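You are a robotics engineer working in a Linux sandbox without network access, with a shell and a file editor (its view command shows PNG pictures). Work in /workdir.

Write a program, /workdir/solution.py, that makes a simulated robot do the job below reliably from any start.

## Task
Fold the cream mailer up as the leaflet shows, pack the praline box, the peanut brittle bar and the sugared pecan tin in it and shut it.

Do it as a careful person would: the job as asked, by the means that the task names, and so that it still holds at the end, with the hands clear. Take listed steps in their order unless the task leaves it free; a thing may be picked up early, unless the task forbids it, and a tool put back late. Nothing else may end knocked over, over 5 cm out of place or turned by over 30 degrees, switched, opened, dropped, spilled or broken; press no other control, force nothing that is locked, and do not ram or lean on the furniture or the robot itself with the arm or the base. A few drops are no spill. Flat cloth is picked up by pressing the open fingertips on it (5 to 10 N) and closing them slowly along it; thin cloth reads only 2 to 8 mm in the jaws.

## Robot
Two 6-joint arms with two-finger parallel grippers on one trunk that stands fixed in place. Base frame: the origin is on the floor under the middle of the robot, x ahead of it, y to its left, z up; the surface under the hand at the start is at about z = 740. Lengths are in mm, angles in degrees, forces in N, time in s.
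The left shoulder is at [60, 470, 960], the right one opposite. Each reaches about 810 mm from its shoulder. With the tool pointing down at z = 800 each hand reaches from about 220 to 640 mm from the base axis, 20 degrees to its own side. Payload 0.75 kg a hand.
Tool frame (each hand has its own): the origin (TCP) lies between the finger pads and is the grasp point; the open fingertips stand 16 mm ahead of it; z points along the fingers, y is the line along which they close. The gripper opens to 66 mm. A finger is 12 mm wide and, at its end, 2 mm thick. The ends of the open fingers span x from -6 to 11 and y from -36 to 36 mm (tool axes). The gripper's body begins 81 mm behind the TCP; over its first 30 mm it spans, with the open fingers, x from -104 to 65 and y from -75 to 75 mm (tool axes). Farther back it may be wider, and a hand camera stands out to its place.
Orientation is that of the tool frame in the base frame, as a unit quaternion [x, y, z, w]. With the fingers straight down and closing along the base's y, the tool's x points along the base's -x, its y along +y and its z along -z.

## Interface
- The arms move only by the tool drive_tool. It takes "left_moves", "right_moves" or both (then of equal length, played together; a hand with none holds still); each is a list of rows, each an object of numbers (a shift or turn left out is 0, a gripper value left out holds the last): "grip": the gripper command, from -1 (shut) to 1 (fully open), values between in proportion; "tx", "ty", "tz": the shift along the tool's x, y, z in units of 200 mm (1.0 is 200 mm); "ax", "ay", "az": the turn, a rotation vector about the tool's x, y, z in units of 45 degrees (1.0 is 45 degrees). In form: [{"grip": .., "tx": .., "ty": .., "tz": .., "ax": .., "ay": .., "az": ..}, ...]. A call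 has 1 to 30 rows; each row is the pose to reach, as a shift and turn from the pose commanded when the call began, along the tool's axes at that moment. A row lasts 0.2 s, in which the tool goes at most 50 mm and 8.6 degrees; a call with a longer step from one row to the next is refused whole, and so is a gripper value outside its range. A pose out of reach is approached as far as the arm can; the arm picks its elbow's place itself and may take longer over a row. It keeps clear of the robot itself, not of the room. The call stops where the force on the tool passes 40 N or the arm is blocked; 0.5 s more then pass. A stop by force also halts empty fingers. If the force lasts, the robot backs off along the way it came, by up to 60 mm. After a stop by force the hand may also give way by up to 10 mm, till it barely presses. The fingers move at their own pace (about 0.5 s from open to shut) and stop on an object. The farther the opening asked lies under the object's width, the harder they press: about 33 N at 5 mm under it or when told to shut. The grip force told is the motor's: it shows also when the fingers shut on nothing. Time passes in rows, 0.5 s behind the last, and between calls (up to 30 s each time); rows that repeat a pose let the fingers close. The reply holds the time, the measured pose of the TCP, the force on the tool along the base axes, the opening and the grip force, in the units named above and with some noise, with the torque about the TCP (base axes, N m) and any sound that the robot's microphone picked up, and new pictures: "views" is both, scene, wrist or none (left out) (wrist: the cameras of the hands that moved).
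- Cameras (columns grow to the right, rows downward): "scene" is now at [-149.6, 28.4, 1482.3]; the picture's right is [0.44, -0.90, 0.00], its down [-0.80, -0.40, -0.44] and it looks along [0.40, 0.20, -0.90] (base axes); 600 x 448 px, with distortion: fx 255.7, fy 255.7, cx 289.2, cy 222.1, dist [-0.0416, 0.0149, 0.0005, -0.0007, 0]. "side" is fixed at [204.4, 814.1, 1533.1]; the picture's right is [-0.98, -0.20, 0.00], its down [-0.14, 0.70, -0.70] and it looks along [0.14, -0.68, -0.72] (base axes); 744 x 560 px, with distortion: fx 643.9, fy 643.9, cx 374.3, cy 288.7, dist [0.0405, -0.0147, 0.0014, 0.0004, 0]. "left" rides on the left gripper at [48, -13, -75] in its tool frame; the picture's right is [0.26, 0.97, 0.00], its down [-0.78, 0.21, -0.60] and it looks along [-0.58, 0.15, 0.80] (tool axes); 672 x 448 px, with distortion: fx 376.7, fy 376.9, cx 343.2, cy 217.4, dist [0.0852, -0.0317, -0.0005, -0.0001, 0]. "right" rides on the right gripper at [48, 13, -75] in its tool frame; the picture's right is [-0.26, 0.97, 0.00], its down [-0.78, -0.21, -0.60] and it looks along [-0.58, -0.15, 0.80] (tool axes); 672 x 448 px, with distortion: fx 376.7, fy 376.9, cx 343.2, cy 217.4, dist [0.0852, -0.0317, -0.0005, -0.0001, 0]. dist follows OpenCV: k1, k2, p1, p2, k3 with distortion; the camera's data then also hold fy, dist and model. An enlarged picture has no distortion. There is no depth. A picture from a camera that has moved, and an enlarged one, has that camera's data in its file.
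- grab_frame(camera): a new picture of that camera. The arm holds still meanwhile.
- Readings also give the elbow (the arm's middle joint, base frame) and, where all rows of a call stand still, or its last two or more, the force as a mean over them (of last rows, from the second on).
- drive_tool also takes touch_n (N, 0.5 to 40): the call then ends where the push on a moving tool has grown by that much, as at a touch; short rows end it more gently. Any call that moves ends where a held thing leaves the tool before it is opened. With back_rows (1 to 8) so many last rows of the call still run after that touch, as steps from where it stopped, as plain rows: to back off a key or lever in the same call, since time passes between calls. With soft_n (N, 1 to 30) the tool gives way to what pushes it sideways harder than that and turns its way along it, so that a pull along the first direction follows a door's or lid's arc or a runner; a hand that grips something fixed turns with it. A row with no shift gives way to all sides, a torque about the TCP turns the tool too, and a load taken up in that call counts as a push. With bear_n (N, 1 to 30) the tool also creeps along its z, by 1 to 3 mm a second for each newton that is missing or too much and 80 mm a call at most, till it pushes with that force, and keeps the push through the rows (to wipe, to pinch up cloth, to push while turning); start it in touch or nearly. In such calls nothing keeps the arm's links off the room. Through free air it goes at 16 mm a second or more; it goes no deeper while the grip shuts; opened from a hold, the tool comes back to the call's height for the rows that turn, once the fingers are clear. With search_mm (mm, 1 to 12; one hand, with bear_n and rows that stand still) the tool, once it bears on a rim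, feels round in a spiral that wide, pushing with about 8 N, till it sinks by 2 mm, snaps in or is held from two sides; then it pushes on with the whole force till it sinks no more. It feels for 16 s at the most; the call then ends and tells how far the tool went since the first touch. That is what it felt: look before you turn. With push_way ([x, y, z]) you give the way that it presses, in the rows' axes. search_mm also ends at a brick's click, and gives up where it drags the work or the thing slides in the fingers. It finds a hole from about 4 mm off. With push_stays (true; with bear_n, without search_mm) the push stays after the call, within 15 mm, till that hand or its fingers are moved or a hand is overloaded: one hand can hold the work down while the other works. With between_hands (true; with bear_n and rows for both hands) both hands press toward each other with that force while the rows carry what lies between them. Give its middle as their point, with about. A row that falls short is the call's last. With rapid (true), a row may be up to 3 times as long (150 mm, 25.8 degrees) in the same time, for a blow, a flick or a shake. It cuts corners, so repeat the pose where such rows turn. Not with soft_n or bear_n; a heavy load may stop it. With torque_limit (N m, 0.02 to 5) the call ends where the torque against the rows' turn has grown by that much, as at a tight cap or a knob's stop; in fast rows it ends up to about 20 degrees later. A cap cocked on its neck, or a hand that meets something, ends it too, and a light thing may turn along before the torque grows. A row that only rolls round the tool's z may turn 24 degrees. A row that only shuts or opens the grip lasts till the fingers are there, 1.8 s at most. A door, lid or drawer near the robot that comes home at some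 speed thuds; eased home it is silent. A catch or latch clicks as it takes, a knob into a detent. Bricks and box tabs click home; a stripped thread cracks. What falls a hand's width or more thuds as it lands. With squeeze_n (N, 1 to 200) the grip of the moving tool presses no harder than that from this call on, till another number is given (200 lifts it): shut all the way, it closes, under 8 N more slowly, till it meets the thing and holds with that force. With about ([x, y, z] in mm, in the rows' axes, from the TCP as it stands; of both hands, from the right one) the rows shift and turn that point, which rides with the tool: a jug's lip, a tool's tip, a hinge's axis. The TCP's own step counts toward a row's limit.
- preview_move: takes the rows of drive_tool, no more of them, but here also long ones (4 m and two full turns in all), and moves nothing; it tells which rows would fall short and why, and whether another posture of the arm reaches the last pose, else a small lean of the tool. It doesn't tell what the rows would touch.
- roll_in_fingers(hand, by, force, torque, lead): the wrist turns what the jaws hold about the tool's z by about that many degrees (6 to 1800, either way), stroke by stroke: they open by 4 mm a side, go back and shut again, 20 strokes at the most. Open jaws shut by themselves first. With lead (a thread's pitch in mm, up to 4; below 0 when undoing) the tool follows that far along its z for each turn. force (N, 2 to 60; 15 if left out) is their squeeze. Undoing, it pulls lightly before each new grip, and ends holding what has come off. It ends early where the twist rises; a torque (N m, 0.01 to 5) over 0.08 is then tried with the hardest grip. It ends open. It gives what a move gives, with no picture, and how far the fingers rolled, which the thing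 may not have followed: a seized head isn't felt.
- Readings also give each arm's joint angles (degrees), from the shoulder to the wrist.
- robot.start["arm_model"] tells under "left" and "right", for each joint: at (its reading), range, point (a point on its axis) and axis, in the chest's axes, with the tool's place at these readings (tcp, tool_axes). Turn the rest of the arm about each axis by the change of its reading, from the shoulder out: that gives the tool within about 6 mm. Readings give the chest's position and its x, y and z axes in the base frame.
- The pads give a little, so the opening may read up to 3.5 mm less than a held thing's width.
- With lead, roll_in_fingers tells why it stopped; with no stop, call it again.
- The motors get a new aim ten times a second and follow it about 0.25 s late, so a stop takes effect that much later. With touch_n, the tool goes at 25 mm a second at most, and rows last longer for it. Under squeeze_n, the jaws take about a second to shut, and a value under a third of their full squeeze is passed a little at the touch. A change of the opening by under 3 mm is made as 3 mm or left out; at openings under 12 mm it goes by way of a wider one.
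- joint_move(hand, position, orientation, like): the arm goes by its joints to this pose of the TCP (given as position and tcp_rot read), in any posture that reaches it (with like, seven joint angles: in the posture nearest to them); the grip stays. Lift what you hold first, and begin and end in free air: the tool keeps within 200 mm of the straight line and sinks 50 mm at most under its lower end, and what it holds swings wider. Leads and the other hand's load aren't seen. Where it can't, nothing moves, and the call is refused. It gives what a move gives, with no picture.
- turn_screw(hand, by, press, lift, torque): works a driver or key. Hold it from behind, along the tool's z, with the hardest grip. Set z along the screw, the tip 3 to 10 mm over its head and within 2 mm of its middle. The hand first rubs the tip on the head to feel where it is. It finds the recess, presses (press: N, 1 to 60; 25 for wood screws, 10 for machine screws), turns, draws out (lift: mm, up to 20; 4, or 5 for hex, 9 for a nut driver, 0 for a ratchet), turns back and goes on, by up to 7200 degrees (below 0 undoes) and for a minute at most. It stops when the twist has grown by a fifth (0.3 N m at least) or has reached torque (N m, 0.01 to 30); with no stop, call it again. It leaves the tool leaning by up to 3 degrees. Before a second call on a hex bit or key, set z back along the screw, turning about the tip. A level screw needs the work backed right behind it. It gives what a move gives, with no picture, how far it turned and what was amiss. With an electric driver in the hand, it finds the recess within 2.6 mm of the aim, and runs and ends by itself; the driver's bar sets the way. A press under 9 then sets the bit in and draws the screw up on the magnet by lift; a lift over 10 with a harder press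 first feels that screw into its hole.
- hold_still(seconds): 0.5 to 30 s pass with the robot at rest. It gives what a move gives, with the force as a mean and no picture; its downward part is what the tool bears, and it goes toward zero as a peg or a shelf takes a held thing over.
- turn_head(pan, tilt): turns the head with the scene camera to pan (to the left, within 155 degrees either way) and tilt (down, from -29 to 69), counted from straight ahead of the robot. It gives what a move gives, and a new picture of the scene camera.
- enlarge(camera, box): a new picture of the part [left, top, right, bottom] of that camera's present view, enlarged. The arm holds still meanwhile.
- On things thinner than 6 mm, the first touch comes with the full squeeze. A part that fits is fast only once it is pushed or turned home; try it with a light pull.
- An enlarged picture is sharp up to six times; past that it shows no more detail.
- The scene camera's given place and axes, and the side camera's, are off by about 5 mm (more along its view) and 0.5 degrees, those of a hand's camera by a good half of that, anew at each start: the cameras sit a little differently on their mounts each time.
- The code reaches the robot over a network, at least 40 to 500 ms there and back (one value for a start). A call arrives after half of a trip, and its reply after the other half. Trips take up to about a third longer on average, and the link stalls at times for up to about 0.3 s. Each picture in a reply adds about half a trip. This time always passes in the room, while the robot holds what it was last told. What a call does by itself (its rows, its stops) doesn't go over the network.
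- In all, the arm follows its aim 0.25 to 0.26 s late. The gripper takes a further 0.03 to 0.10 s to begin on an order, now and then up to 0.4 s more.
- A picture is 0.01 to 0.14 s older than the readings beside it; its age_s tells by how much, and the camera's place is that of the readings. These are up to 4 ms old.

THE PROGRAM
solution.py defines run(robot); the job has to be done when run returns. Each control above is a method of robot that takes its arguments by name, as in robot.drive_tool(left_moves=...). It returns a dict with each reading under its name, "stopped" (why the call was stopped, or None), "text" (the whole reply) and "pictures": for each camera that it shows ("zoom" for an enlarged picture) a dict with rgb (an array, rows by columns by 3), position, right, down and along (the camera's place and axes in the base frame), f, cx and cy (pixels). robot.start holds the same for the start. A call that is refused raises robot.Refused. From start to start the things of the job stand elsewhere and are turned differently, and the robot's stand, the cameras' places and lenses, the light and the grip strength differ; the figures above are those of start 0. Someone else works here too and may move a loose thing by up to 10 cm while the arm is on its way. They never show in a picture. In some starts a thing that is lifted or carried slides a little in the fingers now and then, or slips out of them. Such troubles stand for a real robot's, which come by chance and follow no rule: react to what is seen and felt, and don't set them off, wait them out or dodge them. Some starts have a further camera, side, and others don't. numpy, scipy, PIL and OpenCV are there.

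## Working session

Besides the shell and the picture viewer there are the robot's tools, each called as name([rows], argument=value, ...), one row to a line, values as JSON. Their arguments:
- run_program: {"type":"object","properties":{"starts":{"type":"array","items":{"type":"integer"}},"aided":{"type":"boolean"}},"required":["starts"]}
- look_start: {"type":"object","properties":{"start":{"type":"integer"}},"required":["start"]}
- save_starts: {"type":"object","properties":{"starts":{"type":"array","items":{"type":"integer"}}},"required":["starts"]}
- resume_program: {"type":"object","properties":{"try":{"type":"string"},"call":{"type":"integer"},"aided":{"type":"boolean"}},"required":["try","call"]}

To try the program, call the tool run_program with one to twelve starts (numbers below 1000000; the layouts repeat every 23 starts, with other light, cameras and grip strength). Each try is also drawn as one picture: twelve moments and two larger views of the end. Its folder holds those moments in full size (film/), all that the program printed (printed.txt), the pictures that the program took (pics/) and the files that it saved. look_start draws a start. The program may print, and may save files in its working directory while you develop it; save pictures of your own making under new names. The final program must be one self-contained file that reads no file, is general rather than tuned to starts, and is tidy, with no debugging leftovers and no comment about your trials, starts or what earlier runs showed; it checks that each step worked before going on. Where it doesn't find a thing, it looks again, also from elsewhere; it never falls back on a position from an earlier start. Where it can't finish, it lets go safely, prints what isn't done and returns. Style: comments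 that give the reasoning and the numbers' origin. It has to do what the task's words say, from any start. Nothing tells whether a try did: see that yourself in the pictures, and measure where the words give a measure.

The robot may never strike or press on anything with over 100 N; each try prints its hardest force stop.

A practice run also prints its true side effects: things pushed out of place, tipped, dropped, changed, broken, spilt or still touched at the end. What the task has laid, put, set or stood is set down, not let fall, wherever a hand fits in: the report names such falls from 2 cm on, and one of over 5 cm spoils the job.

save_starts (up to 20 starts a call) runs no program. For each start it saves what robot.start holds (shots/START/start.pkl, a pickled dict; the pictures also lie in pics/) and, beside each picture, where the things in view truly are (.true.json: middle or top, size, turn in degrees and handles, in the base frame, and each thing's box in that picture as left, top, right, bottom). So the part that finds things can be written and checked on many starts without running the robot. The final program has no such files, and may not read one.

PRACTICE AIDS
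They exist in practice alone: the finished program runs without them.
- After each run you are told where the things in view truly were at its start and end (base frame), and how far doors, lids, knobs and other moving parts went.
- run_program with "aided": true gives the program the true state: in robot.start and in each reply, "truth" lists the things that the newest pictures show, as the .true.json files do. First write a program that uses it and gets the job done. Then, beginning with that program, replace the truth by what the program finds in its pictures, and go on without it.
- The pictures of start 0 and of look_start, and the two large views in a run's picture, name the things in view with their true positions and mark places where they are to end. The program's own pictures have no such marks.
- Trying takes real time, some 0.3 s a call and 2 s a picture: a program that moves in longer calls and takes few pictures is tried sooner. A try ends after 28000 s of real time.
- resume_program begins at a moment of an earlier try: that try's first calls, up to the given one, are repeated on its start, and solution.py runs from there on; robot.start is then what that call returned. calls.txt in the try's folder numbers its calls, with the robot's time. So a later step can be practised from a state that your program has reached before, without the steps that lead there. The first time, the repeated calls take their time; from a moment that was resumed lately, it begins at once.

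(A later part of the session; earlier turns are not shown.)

run_program(starts=[22,3,0,13,8,4], aided=true)

```text
start 22: the program ran to its end; ended at 383 s after 212 calls; force stops 0; side effects: none; picture: runs/062_start22/film.png
truly, at the start (base frame, mm): cream mailer middle [323.0, 11.0, 741.0], turned -100.0 degrees; praline box middle [552.0, 235.0, 748.0], turned -106.0 degrees; cream mailer inside top [327.0, 11.0, 743.0], turned -100.0 degrees; peanut brittle bar middle [444.0, -261.0, 748.0], turned 33.0 degrees; sugared pecan tin middle [249.0, -363.0, 748.0], turned -26.0 degrees; cream mailer left outer wall middle [344.0, 134.0, 741.0], turned to -0.0 degrees (shut 90.0, open 0.0); cream mailer left back ear middle [414.0, 106.0, 741.0], turned to 0.0 degrees (shut 90.0, open 0.0); cream mailer left wall top middle [350.0, 169.0, 741.0], turned to -0.0 degrees (shut 90.0, open 0.0); cream mailer left front ear middle [269.0, 131.0, 741.0], turned to -0.0 degrees (shut 90.0, open 0.0); cream mailer left inner wall middle [356.0, 202.0, 741.0], turned to -0.0 degrees (shut 90.0, open 0.0); cream mailer back wall middle [398.0, -2.0, 741.0], turned to -0.0 degrees (shut 90.0, open 0.0); cream mailer front wall middle [249.0, 24.0, 741.0], turned to -0.0 degrees (shut 90.0, open 0.0); cream mailer left lid wing middle [487.0, 89.0, 741.0], turned to 0.0 degrees (shut 90.0, open 0.0); cream mailer right inner wall middle [290.0, -180.0, 741.0], turned to -0.0 degrees (shut 90.0, open 0.0); cream mailer lid middle [470.0, -14.0, 741.0], turned to -0.0 degrees (shut 90.0, open 0.0); cream mailer right wall top middle [296.0, -146.0, 741.0], turned to -0.0 degrees (shut 90.0, open 0.0)
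truly, at the end (base frame, mm): cream mailer middle [369.0, 1.0, 749.0], turned -92.0 degrees; praline box middle [552.0, 235.0, 748.0], turned -106.0 degrees; cream mailer inside top [373.0, 1.0, 750.0], turned -92.0 degrees; peanut brittle bar middle [394.0, -354.0, 748.0], turned 24.0 degrees; sugared pecan tin middle [249.0, -363.0, 748.0], turned -26.0 degrees; cream mailer right inner wall middle [363.0, -193.0, 751.0], turned to -0.0 degrees (shut 90.0, open 0.0); cream mailer left inner wall middle [375.0, 195.0, 751.0], turned to -0.0 degrees (shut 90.0, open 0.0); cream mailer right wall top middle [364.0, -159.0, 751.0], turned to 0.1 degrees (shut 90.0, open 0.0); cream mailer left wall top middle [374.0, 161.0, 751.0], turned to 0.1 degrees (shut 90.0, open 0.0); cream mailer left front ear middle [313.0, 112.0, 783.0], turned to 0.0 degrees (shut 90.0, open 0.0); cream mailer right front ear middle [306.0, -106.0, 783.0], turned to 0.0 degrees (shut 90.0, open 0.0); cream mailer right outer wall middle [365.0, -124.0, 750.0], turned to 1.1 degrees (shut 90.0, open 0.0); cream mailer left outer wall middle [373.0, 126.0, 750.0], turned to 1.1 degrees (shut 90.0, open 0.0)
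truly, parts that move: cream mailer left outer wall turns from 90 (shut) to 0 (open) degrees: -0 at the start, -0 to 2.7 on the way, 1.1 at the end; cream mailer left back ear turns from 90 (shut) to 0 (open) degrees: 0 at the start, 0 to 0 on the way, 0 at the end; cream mailer left wall top turns from 90 (shut) to 0 (open) degrees: -0 at the start, -0 to 0.1 on the way, 0.1 at the end; cream mailer left front ear turns from 90 (shut) to 0 (open) degrees: -0 at the start, -0 to -0 on the way, 0 at the end; cream mailer left inner wall turns from 90 (shut) to 0 (open) degrees: -0 at the start, -0 to -0 on the way, -0 at the end; cream mailer back wall turns from 90 (shut) to 0 (open) degrees: -0 at the start, -0 to 78 on the way, 10.1 at the end; cream mailer front wall turns from 90 (shut) to 0 (open) degrees: -0 at the start, -0 to 87.9 on the way, 48.3 at the end; cream mailer left lid wing turns from 90 (shut) to 0 (open) degrees: 0 at the start, 0 to 0 on the way, 0 at the end
again: crease the back wall #171
again: crease the back wall #212
stopped at crease the back wall

start 3: the program ran to its end; ended at 1030 s after 690 calls; force stops 0; side effects: gift box right roll is still touched; picture: runs/062_start3/film.png
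truly, at the start (base frame, mm): cream mailer middle [372.0, 39.0, 741.0], turned -96.0 degrees; praline box middle [592.0, 386.0, 748.0], turned 170.0 degrees; cream mailer inside top [376.0, 38.0, 743.0], turned -96.0 degrees; peanut brittle bar middle [656.0, -143.0, 748.0], turned 159.0 degrees; sugared pecan tin middle [379.0, -303.0, 748.0], turned -49.0 degrees; cream mailer right wall top middle [356.0, -120.0, 741.0], turned to -0.0 degrees (shut 90.0, open 0.0); cream mailer right outer wall middle [360.0, -86.0, 741.0], turned to -0.0 degrees (shut 90.0, open 0.0); cream mailer right inner wall middle [353.0, -154.0, 741.0], turned to -0.0 degrees (shut 90.0, open 0.0); cream mailer right front ear middle [288.0, -63.0, 741.0], turned to -0.0 degrees (shut 90.0, open 0.0); cream mailer right back ear middle [435.0, -77.0, 741.0], turned to 0.0 degrees (shut 90.0, open 0.0); cream mailer left front ear middle [310.0, 154.0, 741.0], turned to -0.0 degrees (shut 90.0, open 0.0); cream mailer front wall middle [297.0, 46.0, 741.0], turned to -0.0 degrees (shut 90.0, open 0.0); cream mailer right lid wing middle [510.0, -80.0, 741.0], turned to 0.0 degrees (shut 90.0, open 0.0); cream mailer back wall middle [448.0, 31.0, 741.0], turned to -0.0 degrees (shut 90.0, open 0.0); cream mailer left outer wall middle [385.0, 163.0, 741.0], turned to -0.0 degrees (shut 90.0, open 0.0); cream mailer left wall top middle [388.0, 198.0, 741.0], turned to -0.0 degrees (shut 90.0, open 0.0)
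truly, at the end (base frame, mm): cream mailer middle [364.0, 15.0, 742.0], turned -75.0 degrees; praline box middle [351.0, 34.0, 751.0], turned 106.0 degrees; cream mailer inside top [368.0, 16.0, 743.0], turned -75.0 degrees; peanut brittle bar middle [373.0, 11.0, 767.0], turned -77.0 degrees; sugared pecan tin middle [373.0, 10.0, 783.0], turned 27.0 degrees; cream mailer right wall top middle [386.0, -72.0, 805.0], turned to 82.9 degrees (shut 90.0, open 0.0); cream mailer right lid wing middle [382.0, -61.0, 790.0], turned to 101.5 degrees (shut 90.0, open 0.0); cream mailer right front ear middle [362.0, -79.0, 772.0], turned to 89.4 degrees (shut 90.0, open 0.0); cream mailer right outer wall middle [387.0, -76.0, 773.0], turned to 89.9 degrees (shut 90.0, open 0.0); cream mailer right inner wall middle [385.0, -69.0, 775.0], turned to 96.4 degrees (shut 90.0, open 0.0); cream mailer right back ear middle [410.0, -66.0, 771.0], turned to 89.4 degrees (shut 90.0, open 0.0); cream mailer lid middle [365.0, 15.0, 812.0], turned to 79.8 degrees (shut 90.0, open 0.0); cream mailer tuck flap middle [324.0, 4.0, 790.0], turned to 98.4 degrees (shut 90.0, open 0.0); cream mailer front wall middle [321.0, 3.0, 773.0], turned to 89.1 degrees (shut 90.0, open 0.0); cream mailer back wall middle [406.0, 26.0, 774.0], turned to 90.7 degrees (shut 90.0, open 0.0); cream mailer left lid wing middle [343.0, 89.0, 790.0], turned to 101.8 degrees (shut 90.0, open 0.0)
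truly, parts that move: cream mailer right wall top turns from 90 (shut) to 0 (open) degrees: -0 at the start, -0 to 87.4 on the way, 82.9 at the end; cream mailer right outer wall turns from 90 (shut) to 0 (open) degrees: -0 at the start, -0 to 90.4 on the way, 89.9 at the end; cream mailer right inner wall turns from 90 (shut) to 0 (open) degrees: -0 at the start, -0 to 109.9 on the way, 96.4 at the end; cream mailer right front ear turns from 90 (shut) to 0 (open) degrees: -0 at the start, -6.7 to 141.7 on the way, 89.4 at the end; cream mailer right back ear turns from 90 (shut) to 0 (open) degrees: 0 at the start, -1.2 to 136.9 on the way, 89.4 at the end; cream mailer left front ear turns from 90 (shut) to 0 (open) degrees: -0 at the start, -6.7 to 141.7 on the way, 89.4 at the end; cream mailer front wall turns from 90 (shut) to 0 (open) degrees: -0 at the start, -0 to 138.1 on the way, 89.1 at the end; cream mailer right lid wing turns from 90 (shut) to 0 (open) degrees: 0 at the start, -2.3 to 172 on the way, 101.5 at the end
Trying to pack the praline box: the praline box is not in the left hand as it should be
again: pack the praline box #480
again: shut the lid #665
again: shut the lid #690
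stopped at shut the lid

start 0: the program ran to its end; ended at 58 s after 59 calls; force stops 0; side effects: none; picture: runs/062_start0/film.png
truly, at the start (base frame, mm): cream mailer middle [423.0, 87.0, 741.0], turned 103.0 degrees; praline box middle [403.0, 437.0, 748.0], turned 63.0 degrees; cream mailer inside top [419.0, 86.0, 743.0], turned 103.0 degrees; peanut brittle bar middle [350.0, -135.0, 748.0], turned -164.0 degrees; sugared pecan tin middle [234.0, -153.0, 748.0], turned -90.0 degrees; cream mailer left back ear middle [375.0, -35.0, 741.0], turned to 0.0 degrees (shut 90.0, open 0.0); cream mailer left lid wing middle [301.0, -48.0, 741.0], turned to 0.0 degrees (shut 90.0, open 0.0); cream mailer left outer wall middle [450.0, -35.0, 741.0], turned to -0.0 degrees (shut 90.0, open 0.0); cream mailer left wall top middle [458.0, -69.0, 741.0], turned to -0.0 degrees (shut 90.0, open 0.0); cream mailer back wall middle [349.0, 70.0, 741.0], turned to -0.0 degrees (shut 90.0, open 0.0); cream mailer lid middle [277.0, 54.0, 741.0], turned to -0.0 degrees (shut 90.0, open 0.0); cream mailer left inner wall middle [465.0, -102.0, 741.0], turned to -0.0 degrees (shut 90.0, open 0.0); cream mailer right outer wall middle [396.0, 209.0, 741.0], turned to -0.0 degrees (shut 90.0, open 0.0); cream mailer right back ear middle [327.0, 177.0, 741.0], turned to 0.0 degrees (shut 90.0, open 0.0); cream mailer right wall top middle [388.0, 243.0, 741.0], turned to -0.0 degrees (shut 90.0, open 0.0); cream mailer right inner wall middle [381.0, 276.0, 741.0], turned to -0.0 degrees (shut 90.0, open 0.0)
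truly, at the end (base frame, mm): cream mailer middle [423.0, 87.0, 741.0], turned 103.0 degrees; praline box middle [403.0, 437.0, 748.0], turned 63.0 degrees; cream mailer inside top [419.0, 86.0, 743.0], turned 103.0 degrees; peanut brittle bar middle [300.0, -221.0, 748.0], turned -164.0 degrees; sugared pecan tin middle [234.0, -153.0, 748.0], turned -90.0 degrees; cream mailer left back ear middle [375.0, -35.0, 741.0], turned to 0.0 degrees (shut 90.0, open 0.0); cream mailer left lid wing middle [301.0, -48.0, 741.0], turned to 0.0 degrees (shut 90.0, open 0.0); cream mailer left inner wall middle [465.0, -102.0, 741.0], turned to -0.0 degrees (shut 90.0, open 0.0); cream mailer left wall top middle [458.0, -69.0, 741.0], turned to -0.0 degrees (shut 90.0, open 0.0); cream mailer left outer wall middle [450.0, -35.0, 741.0], turned to -0.0 degrees (shut 90.0, open 0.0); cream mailer lid middle [277.0, 54.0, 741.0], turned to -0.0 degrees (shut 90.0, open 0.0); cream mailer back wall middle [349.0, 70.0, 741.0], turned to -0.0 degrees (shut 90.0, open 0.0); cream mailer left front ear middle [519.0, -3.0, 741.0], turned to -0.0 degrees (shut 90.0, open 0.0); cream mailer tuck flap middle [209.0, 39.0, 741.0], turned to -0.0 degrees (shut 90.0, open 0.0); cream mailer front wall middle [496.0, 103.0, 741.0], turned to -0.0 degrees (shut 90.0, open 0.0); cream mailer right lid wing middle [255.0, 157.0, 741.0], turned to 0.0 degrees (shut 90.0, open 0.0)
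truly, parts that move: cream mailer left back ear turns from 90 (shut) to 0 (open) degrees: 0 at the start, 0 to 0 on the way, 0 at the end; cream mailer left lid wing turns from 90 (shut) to 0 (open) degrees: 0 at the start, 0 to 0 on the way, 0 at the end; cream mailer left outer wall turns from 90 (shut) to 0 (open) degrees: -0 at the start, -0 to -0 on the way, -0 at the end; cream mailer left wall top turns from 90 (shut) to 0 (open) degrees: -0 at the start, -0 to -0 on the way, -0 at the end; cream mailer back wall turns from 90 (shut) to 0 (open) degrees: -0 at the start, -0 to -0 on the way, -0 at the end; cream mailer lid turns from 90 (shut) to 0 (open) degrees: -0 at the start, -0 to -0 on the way, -0 at the end; cream mailer left inner wall turns from 90 (shut) to 0 (open) degrees: -0 at the start, -0 to -0 on the way, -0 at the end; cream mailer right outer wall turns from 90 (shut) to 0 (open) degrees: -0 at the start, -0 to -0 on the way, -0 at the end
Trying to lay the blank straight: the peanut brittle bar is not in the right hand as it should be
Not done: the right arm does not reach [291. 109. 850.], joints [ 71.  69.  12. -10.  93.  52.]
^^^^^^^^^^^^^^^^^^^^^^^^^^^^^^^^^^^^^^
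  File "solution.py", line 300, in move
    self.move_both({hand: ways}, **options)
    ~~~~~~~~~~~~~~^^^^^^^^^^^^^^^^^^^^^^^^^
  File "solution.py", line 1974, in move_both
    try: Job.move_both(s,ways,**k)
         ~~~~~~~~~~~~~^^^^^^^^^^^^
  File "solution.py", line 303, in move_both
    plans = {hand: self.arm[hand].plan(way) for hand, way in ways.items()}
                   ~~~~~~~~~~~~~~~~~~~^^^^^
  File "solution.py", line 229, in plan
    raise Trouble(f"the {self.hand} arm does not reach {np.round(p + t * shift)}, joints {np.round(new)}")
<run_path>.Trouble: the right arm does not reach [292. 110. 850.], joints [ 71.  69.  12. -10.  93.  52.]

start 13: the program ran to its end; ended at 1039 s after 694 calls; force stops 0; side effects: none; picture: runs/062_start13/film.png
truly, at the start (base frame, mm): cream mailer middle [370.0, 71.0, 741.0], turned -88.0 degrees; praline box middle [413.0, 461.0, 748.0], turned 78.0 degrees; cream mailer inside top [374.0, 71.0, 743.0], turned -88.0 degrees; peanut brittle bar middle [644.0, -88.0, 748.0], turned -5.0 degrees; sugared pecan tin middle [520.0, -260.0, 748.0], turned -15.0 degrees; cream mailer left outer wall middle [365.0, 196.0, 741.0], turned to -0.0 degrees (shut 90.0, open 0.0); cream mailer left wall top middle [363.0, 231.0, 741.0], turned to -0.0 degrees (shut 90.0, open 0.0); cream mailer left back ear middle [439.0, 183.0, 741.0], turned to 0.0 degrees (shut 90.0, open 0.0); cream mailer right outer wall middle [375.0, -54.0, 741.0], turned to -0.0 degrees (shut 90.0, open 0.0); cream mailer right wall top middle [377.0, -89.0, 741.0], turned to -0.0 degrees (shut 90.0, open 0.0); cream mailer right front ear middle [301.0, -41.0, 741.0], turned to -0.0 degrees (shut 90.0, open 0.0);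 cream mailer left inner wall middle [362.0, 265.0, 741.0], turned to -0.0 degrees (shut 90.0, open 0.0); cream mailer right inner wall middle [378.0, -122.0, 741.0], turned to -0.0 degrees (shut 90.0, open 0.0); cream mailer left front ear middle [292.0, 177.0, 741.0], turned to -0.0 degrees (shut 90.0, open 0.0); cream mailer right back ear middle [448.0, -35.0, 741.0], turned to 0.0 degrees (shut 90.0, open 0.0); cream mailer left lid wing middle [514.0, 182.0, 741.0], turned to 0.0 degrees (shut 90.0, open 0.0)
truly, at the end (base frame, mm): cream mailer middle [372.0, 3.0, 741.0], turned -92.0 degrees; praline box middle [382.0, 7.0, 751.0], turned -91.0 degrees; cream mailer inside top [376.0, 3.0, 743.0], turned -92.0 degrees; peanut brittle bar middle [377.0, -4.0, 767.0], turned 87.0 degrees; sugared pecan tin middle [378.0, -2.0, 783.0], turned 42.0 degrees; cream mailer left wall top middle [374.0, 94.0, 805.0], turned to 81.5 degrees (shut 90.0, open 0.0); cream mailer right wall top middle [369.0, -87.0, 805.0], turned to 81.8 degrees (shut 90.0, open 0.0); cream mailer left front ear middle [349.0, 94.0, 772.0], turned to 89.3 degrees (shut 90.0, open 0.0); cream mailer left outer wall middle [374.0, 97.0, 773.0], turned to 89.6 degrees (shut 90.0, open 0.0)
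truly, parts that move: cream mailer left outer wall turns from 90 (shut) to 0 (open) degrees: -0 at the start, -0 to 90.5 on the way, 89.6 at the end; cream mailer left wall top turns from 90 (shut) to 0 (open) degrees: -0 at the start, -0 to 90 on the way, 81.5 at the end; cream mailer left back ear turns from 90 (shut) to 0 (open) degrees: 0 at the start, -8.9 to 136.1 on the way, 89.3 at the end; cream mailer right outer wall turns from 90 (shut) to 0 (open) degrees: -0 at the start, -0 to 90.4 on the way, 89.6 at the end; cream mailer right wall top turns from 90 (shut) to 0 (open) degrees: -0 at the start, -0 to 88.9 on the way, 81.8 at the end; cream mailer right front ear turns from 90 (shut) to 0 (open) degrees: -0 at the start, -7.6 to 141.2 on the way, 89.3 at the end; cream mailer left inner wall turns from 90 (shut) to 0 (open) degrees: -0 at the start, -0 to 110.3 on the way, 97.8 at the end; cream mailer right inner wall turns from 90 (shut) to 0 (open) degrees: -0 at the start, -0 to 109.1 on the way, 97.5 at the end
The mailer is folded, packed and shut.

start 8: the program ran to its end; ended at 961 s after 657 calls; force stops 0; side effects: none; picture: runs/062_start8/film.png
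truly, at the start (base frame, mm): cream mailer middle [345.0, -20.0, 741.0], turned -82.0 degrees; praline box middle [389.0, 372.0, 748.0], turned 133.0 degrees; cream mailer inside top [349.0, -19.0, 743.0], turned -82.0 degrees; peanut brittle bar middle [514.0, -241.0, 748.0], turned -21.0 degrees; sugared pecan tin middle [386.0, -298.0, 748.0], turned -5.0 degrees; cream mailer left outer wall middle [327.0, 104.0, 741.0], turned to -0.0 degrees (shut 90.0, open 0.0); cream mailer right inner wall middle [373.0, -212.0, 741.0], turned to -0.0 degrees (shut 90.0, open 0.0); cream mailer left back ear middle [402.0, 99.0, 741.0], turned to 0.0 degrees (shut 90.0, open 0.0); cream mailer right wall top middle [368.0, -178.0, 741.0], turned to -0.0 degrees (shut 90.0, open 0.0); cream mailer left wall top middle [322.0, 138.0, 741.0], turned to -0.0 degrees (shut 90.0, open 0.0); cream mailer left front ear middle [256.0, 77.0, 741.0], turned to -0.0 degrees (shut 90.0, open 0.0); cream mailer right outer wall middle [363.0, -144.0, 741.0], turned to -0.0 degrees (shut 90.0, open 0.0); cream mailer left inner wall middle [317.0, 172.0, 741.0], turned to -0.0 degrees (shut 90.0, open 0.0); cream mailer back wall middle [420.0, -9.0, 741.0], turned to -0.0 degrees (shut 90.0, open 0.0); cream mailer right front ear middle [288.0, -138.0, 741.0], turned to -0.0 degrees (shut 90.0, open 0.0); cream mailer front wall middle [270.0, -31.0, 741.0], turned to 0.0 degrees (shut 90.0, open 0.0)
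truly, at the end (base frame, mm): cream mailer middle [377.0, 3.0, 741.0], turned -88.0 degrees; praline box middle [390.0, 9.0, 751.0], turned 94.0 degrees; cream mailer inside top [381.0, 3.0, 743.0], turned -88.0 degrees; peanut brittle bar middle [385.0, -5.0, 767.0], turned 92.0 degrees; sugared pecan tin middle [384.0, -5.0, 783.0], turned 60.0 degrees; cream mailer left wall top middle [375.0, 93.0, 805.0], turned to 86.8 degrees (shut 90.0, open 0.0); cream mailer right wall top middle [380.0, -88.0, 805.0], turned to 81.5 degrees (shut 90.0, open 0.0); cream mailer left front ear middle [349.0, 92.0, 772.0], turned to 89.3 degrees (shut 90.0, open 0.0); cream mailer left outer wall middle [375.0, 96.0, 773.0], turned to 89.6 degrees (shut 90.0, open 0.0); cream mailer right front ear middle [354.0, -88.0, 772.0], turned to 89.3 degrees (shut 90.0, open 0.0)
truly, parts that move: cream mailer left outer wall turns from 90 (shut) to 0 (open) degrees: -0 at the start, -0 to 90.4 on the way, 89.6 at the end; cream mailer right inner wall turns from 90 (shut) to 0 (open) degrees: -0 at the start, -0 to 109.8 on the way, 97.8 at the end; cream mailer left back ear turns from 90 (shut) to 0 (open) degrees: 0 at the start, -8.9 to 135 on the way, 89.3 at the end; cream mailer right wall top turns from 90 (shut) to 0 (open) degrees: -0 at the start, -0 to 91.6 on the way, 81.5 at the end; cream mailer left wall top turns from 90 (shut) to 0 (open) degrees: -0 at the start, -0 to 89.5 on the way, 86.8 at the end; cream mailer left front ear turns from 90 (shut) to 0 (open) degrees: -0 at the start, -5.6 to 139.5 on the way, 89.3 at the end; cream mailer right outer wall turns from 90 (shut) to 0 (open) degrees: -0 at the start, -0 to 90.4 on the way, 89.6 at the end;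 cream mailer left inner wall turns from 90 (shut) to 0 (open) degrees: -0 at the start, -0 to 109.1 on the way, 92.5 at the end
The mailer is folded, packed and shut.

start 4: the program ran to its end; ended at 972 s after 651 calls; force stops 0; side effects: none; picture: runs/062_start4/film.png
truly, at the start (base frame, mm): cream mailer middle [353.0, -24.0, 741.0], turned -94.0 degrees; praline box middle [559.0, 249.0, 748.0], turned 8.0 degrees; cream mailer inside top [357.0, -25.0, 743.0], turned -94.0 degrees; peanut brittle bar middle [391.0, -324.0, 748.0], turned 33.0 degrees; sugared pecan tin middle [629.0, -235.0, 748.0], turned 49.0 degrees; cream mailer right outer wall middle [345.0, -149.0, 741.0], turned to -0.0 degrees (shut 90.0, open 0.0); cream mailer right wall top middle [343.0, -184.0, 741.0], turned to -0.0 degrees (shut 90.0, open 0.0); cream mailer right front ear middle [273.0, -128.0, 741.0], turned to -0.0 degrees (shut 90.0, open 0.0); cream mailer right inner wall middle [341.0, -218.0, 741.0], turned to -0.0 degrees (shut 90.0, open 0.0); cream mailer right back ear middle [420.0, -138.0, 741.0], turned to 0.0 degrees (shut 90.0, open 0.0); cream mailer left front ear middle [287.0, 89.0, 741.0], turned to -0.0 degrees (shut 90.0, open 0.0); cream mailer front wall middle [278.0, -20.0, 741.0], turned to -0.0 degrees (shut 90.0, open 0.0); cream mailer left outer wall middle [361.0, 100.0, 741.0], turned to -0.0 degrees (shut 90.0, open 0.0); cream mailer left wall top middle [363.0, 135.0, 741.0], turned to -0.0 degrees (shut 90.0, open 0.0); cream mailer back wall middle [429.0, -29.0, 741.0], turned to -0.0 degrees (shut 90.0, open 0.0); cream mailer left inner wall middle [366.0, 169.0, 741.0], turned to -0.0 degrees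 (shut 90.0, open 0.0)
truly, at the end (base frame, mm): cream mailer middle [364.0, 4.0, 741.0], turned -91.0 degrees; praline box middle [377.0, 10.0, 751.0], turned -90.0 degrees; cream mailer inside top [368.0, 4.0, 743.0], turned -91.0 degrees; peanut brittle bar middle [370.0, -1.0, 767.0], turned 89.0 degrees; sugared pecan tin middle [371.0, -4.0, 783.0], turned 116.0 degrees; cream mailer left wall top middle [365.0, 94.0, 805.0], turned to 80.6 degrees (shut 90.0, open 0.0); cream mailer right wall top middle [363.0, -86.0, 805.0], turned to 80.7 degrees (shut 90.0, open 0.0); cream mailer left front ear middle [340.0, 94.0, 772.0], turned to 89.3 degrees (shut 90.0, open 0.0); cream mailer left outer wall middle [365.0, 97.0, 773.0], turned to 89.6 degrees (shut 90.0, open 0.0); cream mailer left inner wall middle [365.0, 90.0, 775.0], turned to 98.7 degrees (shut 90.0, open 0.0)
truly, parts that move: cream mailer right outer wall turns from 90 (shut) to 0 (open) degrees: -0 at the start, -0 to 90.4 on the way, 89.6 at the end; cream mailer right wall top turns from 90 (shut) to 0 (open) degrees: -0 at the start, -0 to 90.6 on the way, 80.7 at the end; cream mailer right front ear turns from 90 (shut) to 0 (open) degrees: -0 at the start, -9.9 to 140.7 on the way, 89.3 at the end; cream mailer right inner wall turns from 90 (shut) to 0 (open) degrees: -0 at the start, -0 to 109.8 on the way, 98.5 at the end; cream mailer right back ear turns from 90 (shut) to 0 (open) degrees: 0 at the start, -1.2 to 134.4 on the way, 89.4 at the end; cream mailer left front ear turns from 90 (shut) to 0 (open) degrees: -0 at the start, -9.9 to 142.7 on the way, 89.3 at the end; cream mailer front wall turns from 90 (shut) to 0 (open) degrees: -0 at the start, -0 to 139.7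 on the way, 89.3 at the end; cream mailer left outer wall turns from 90 (shut) to 0 (open) degrees: -0 at the start, -0 to 90.3 on the way, 89.6 at the end
again: crease the lid #609
The mailer is folded, packed and shut.
```

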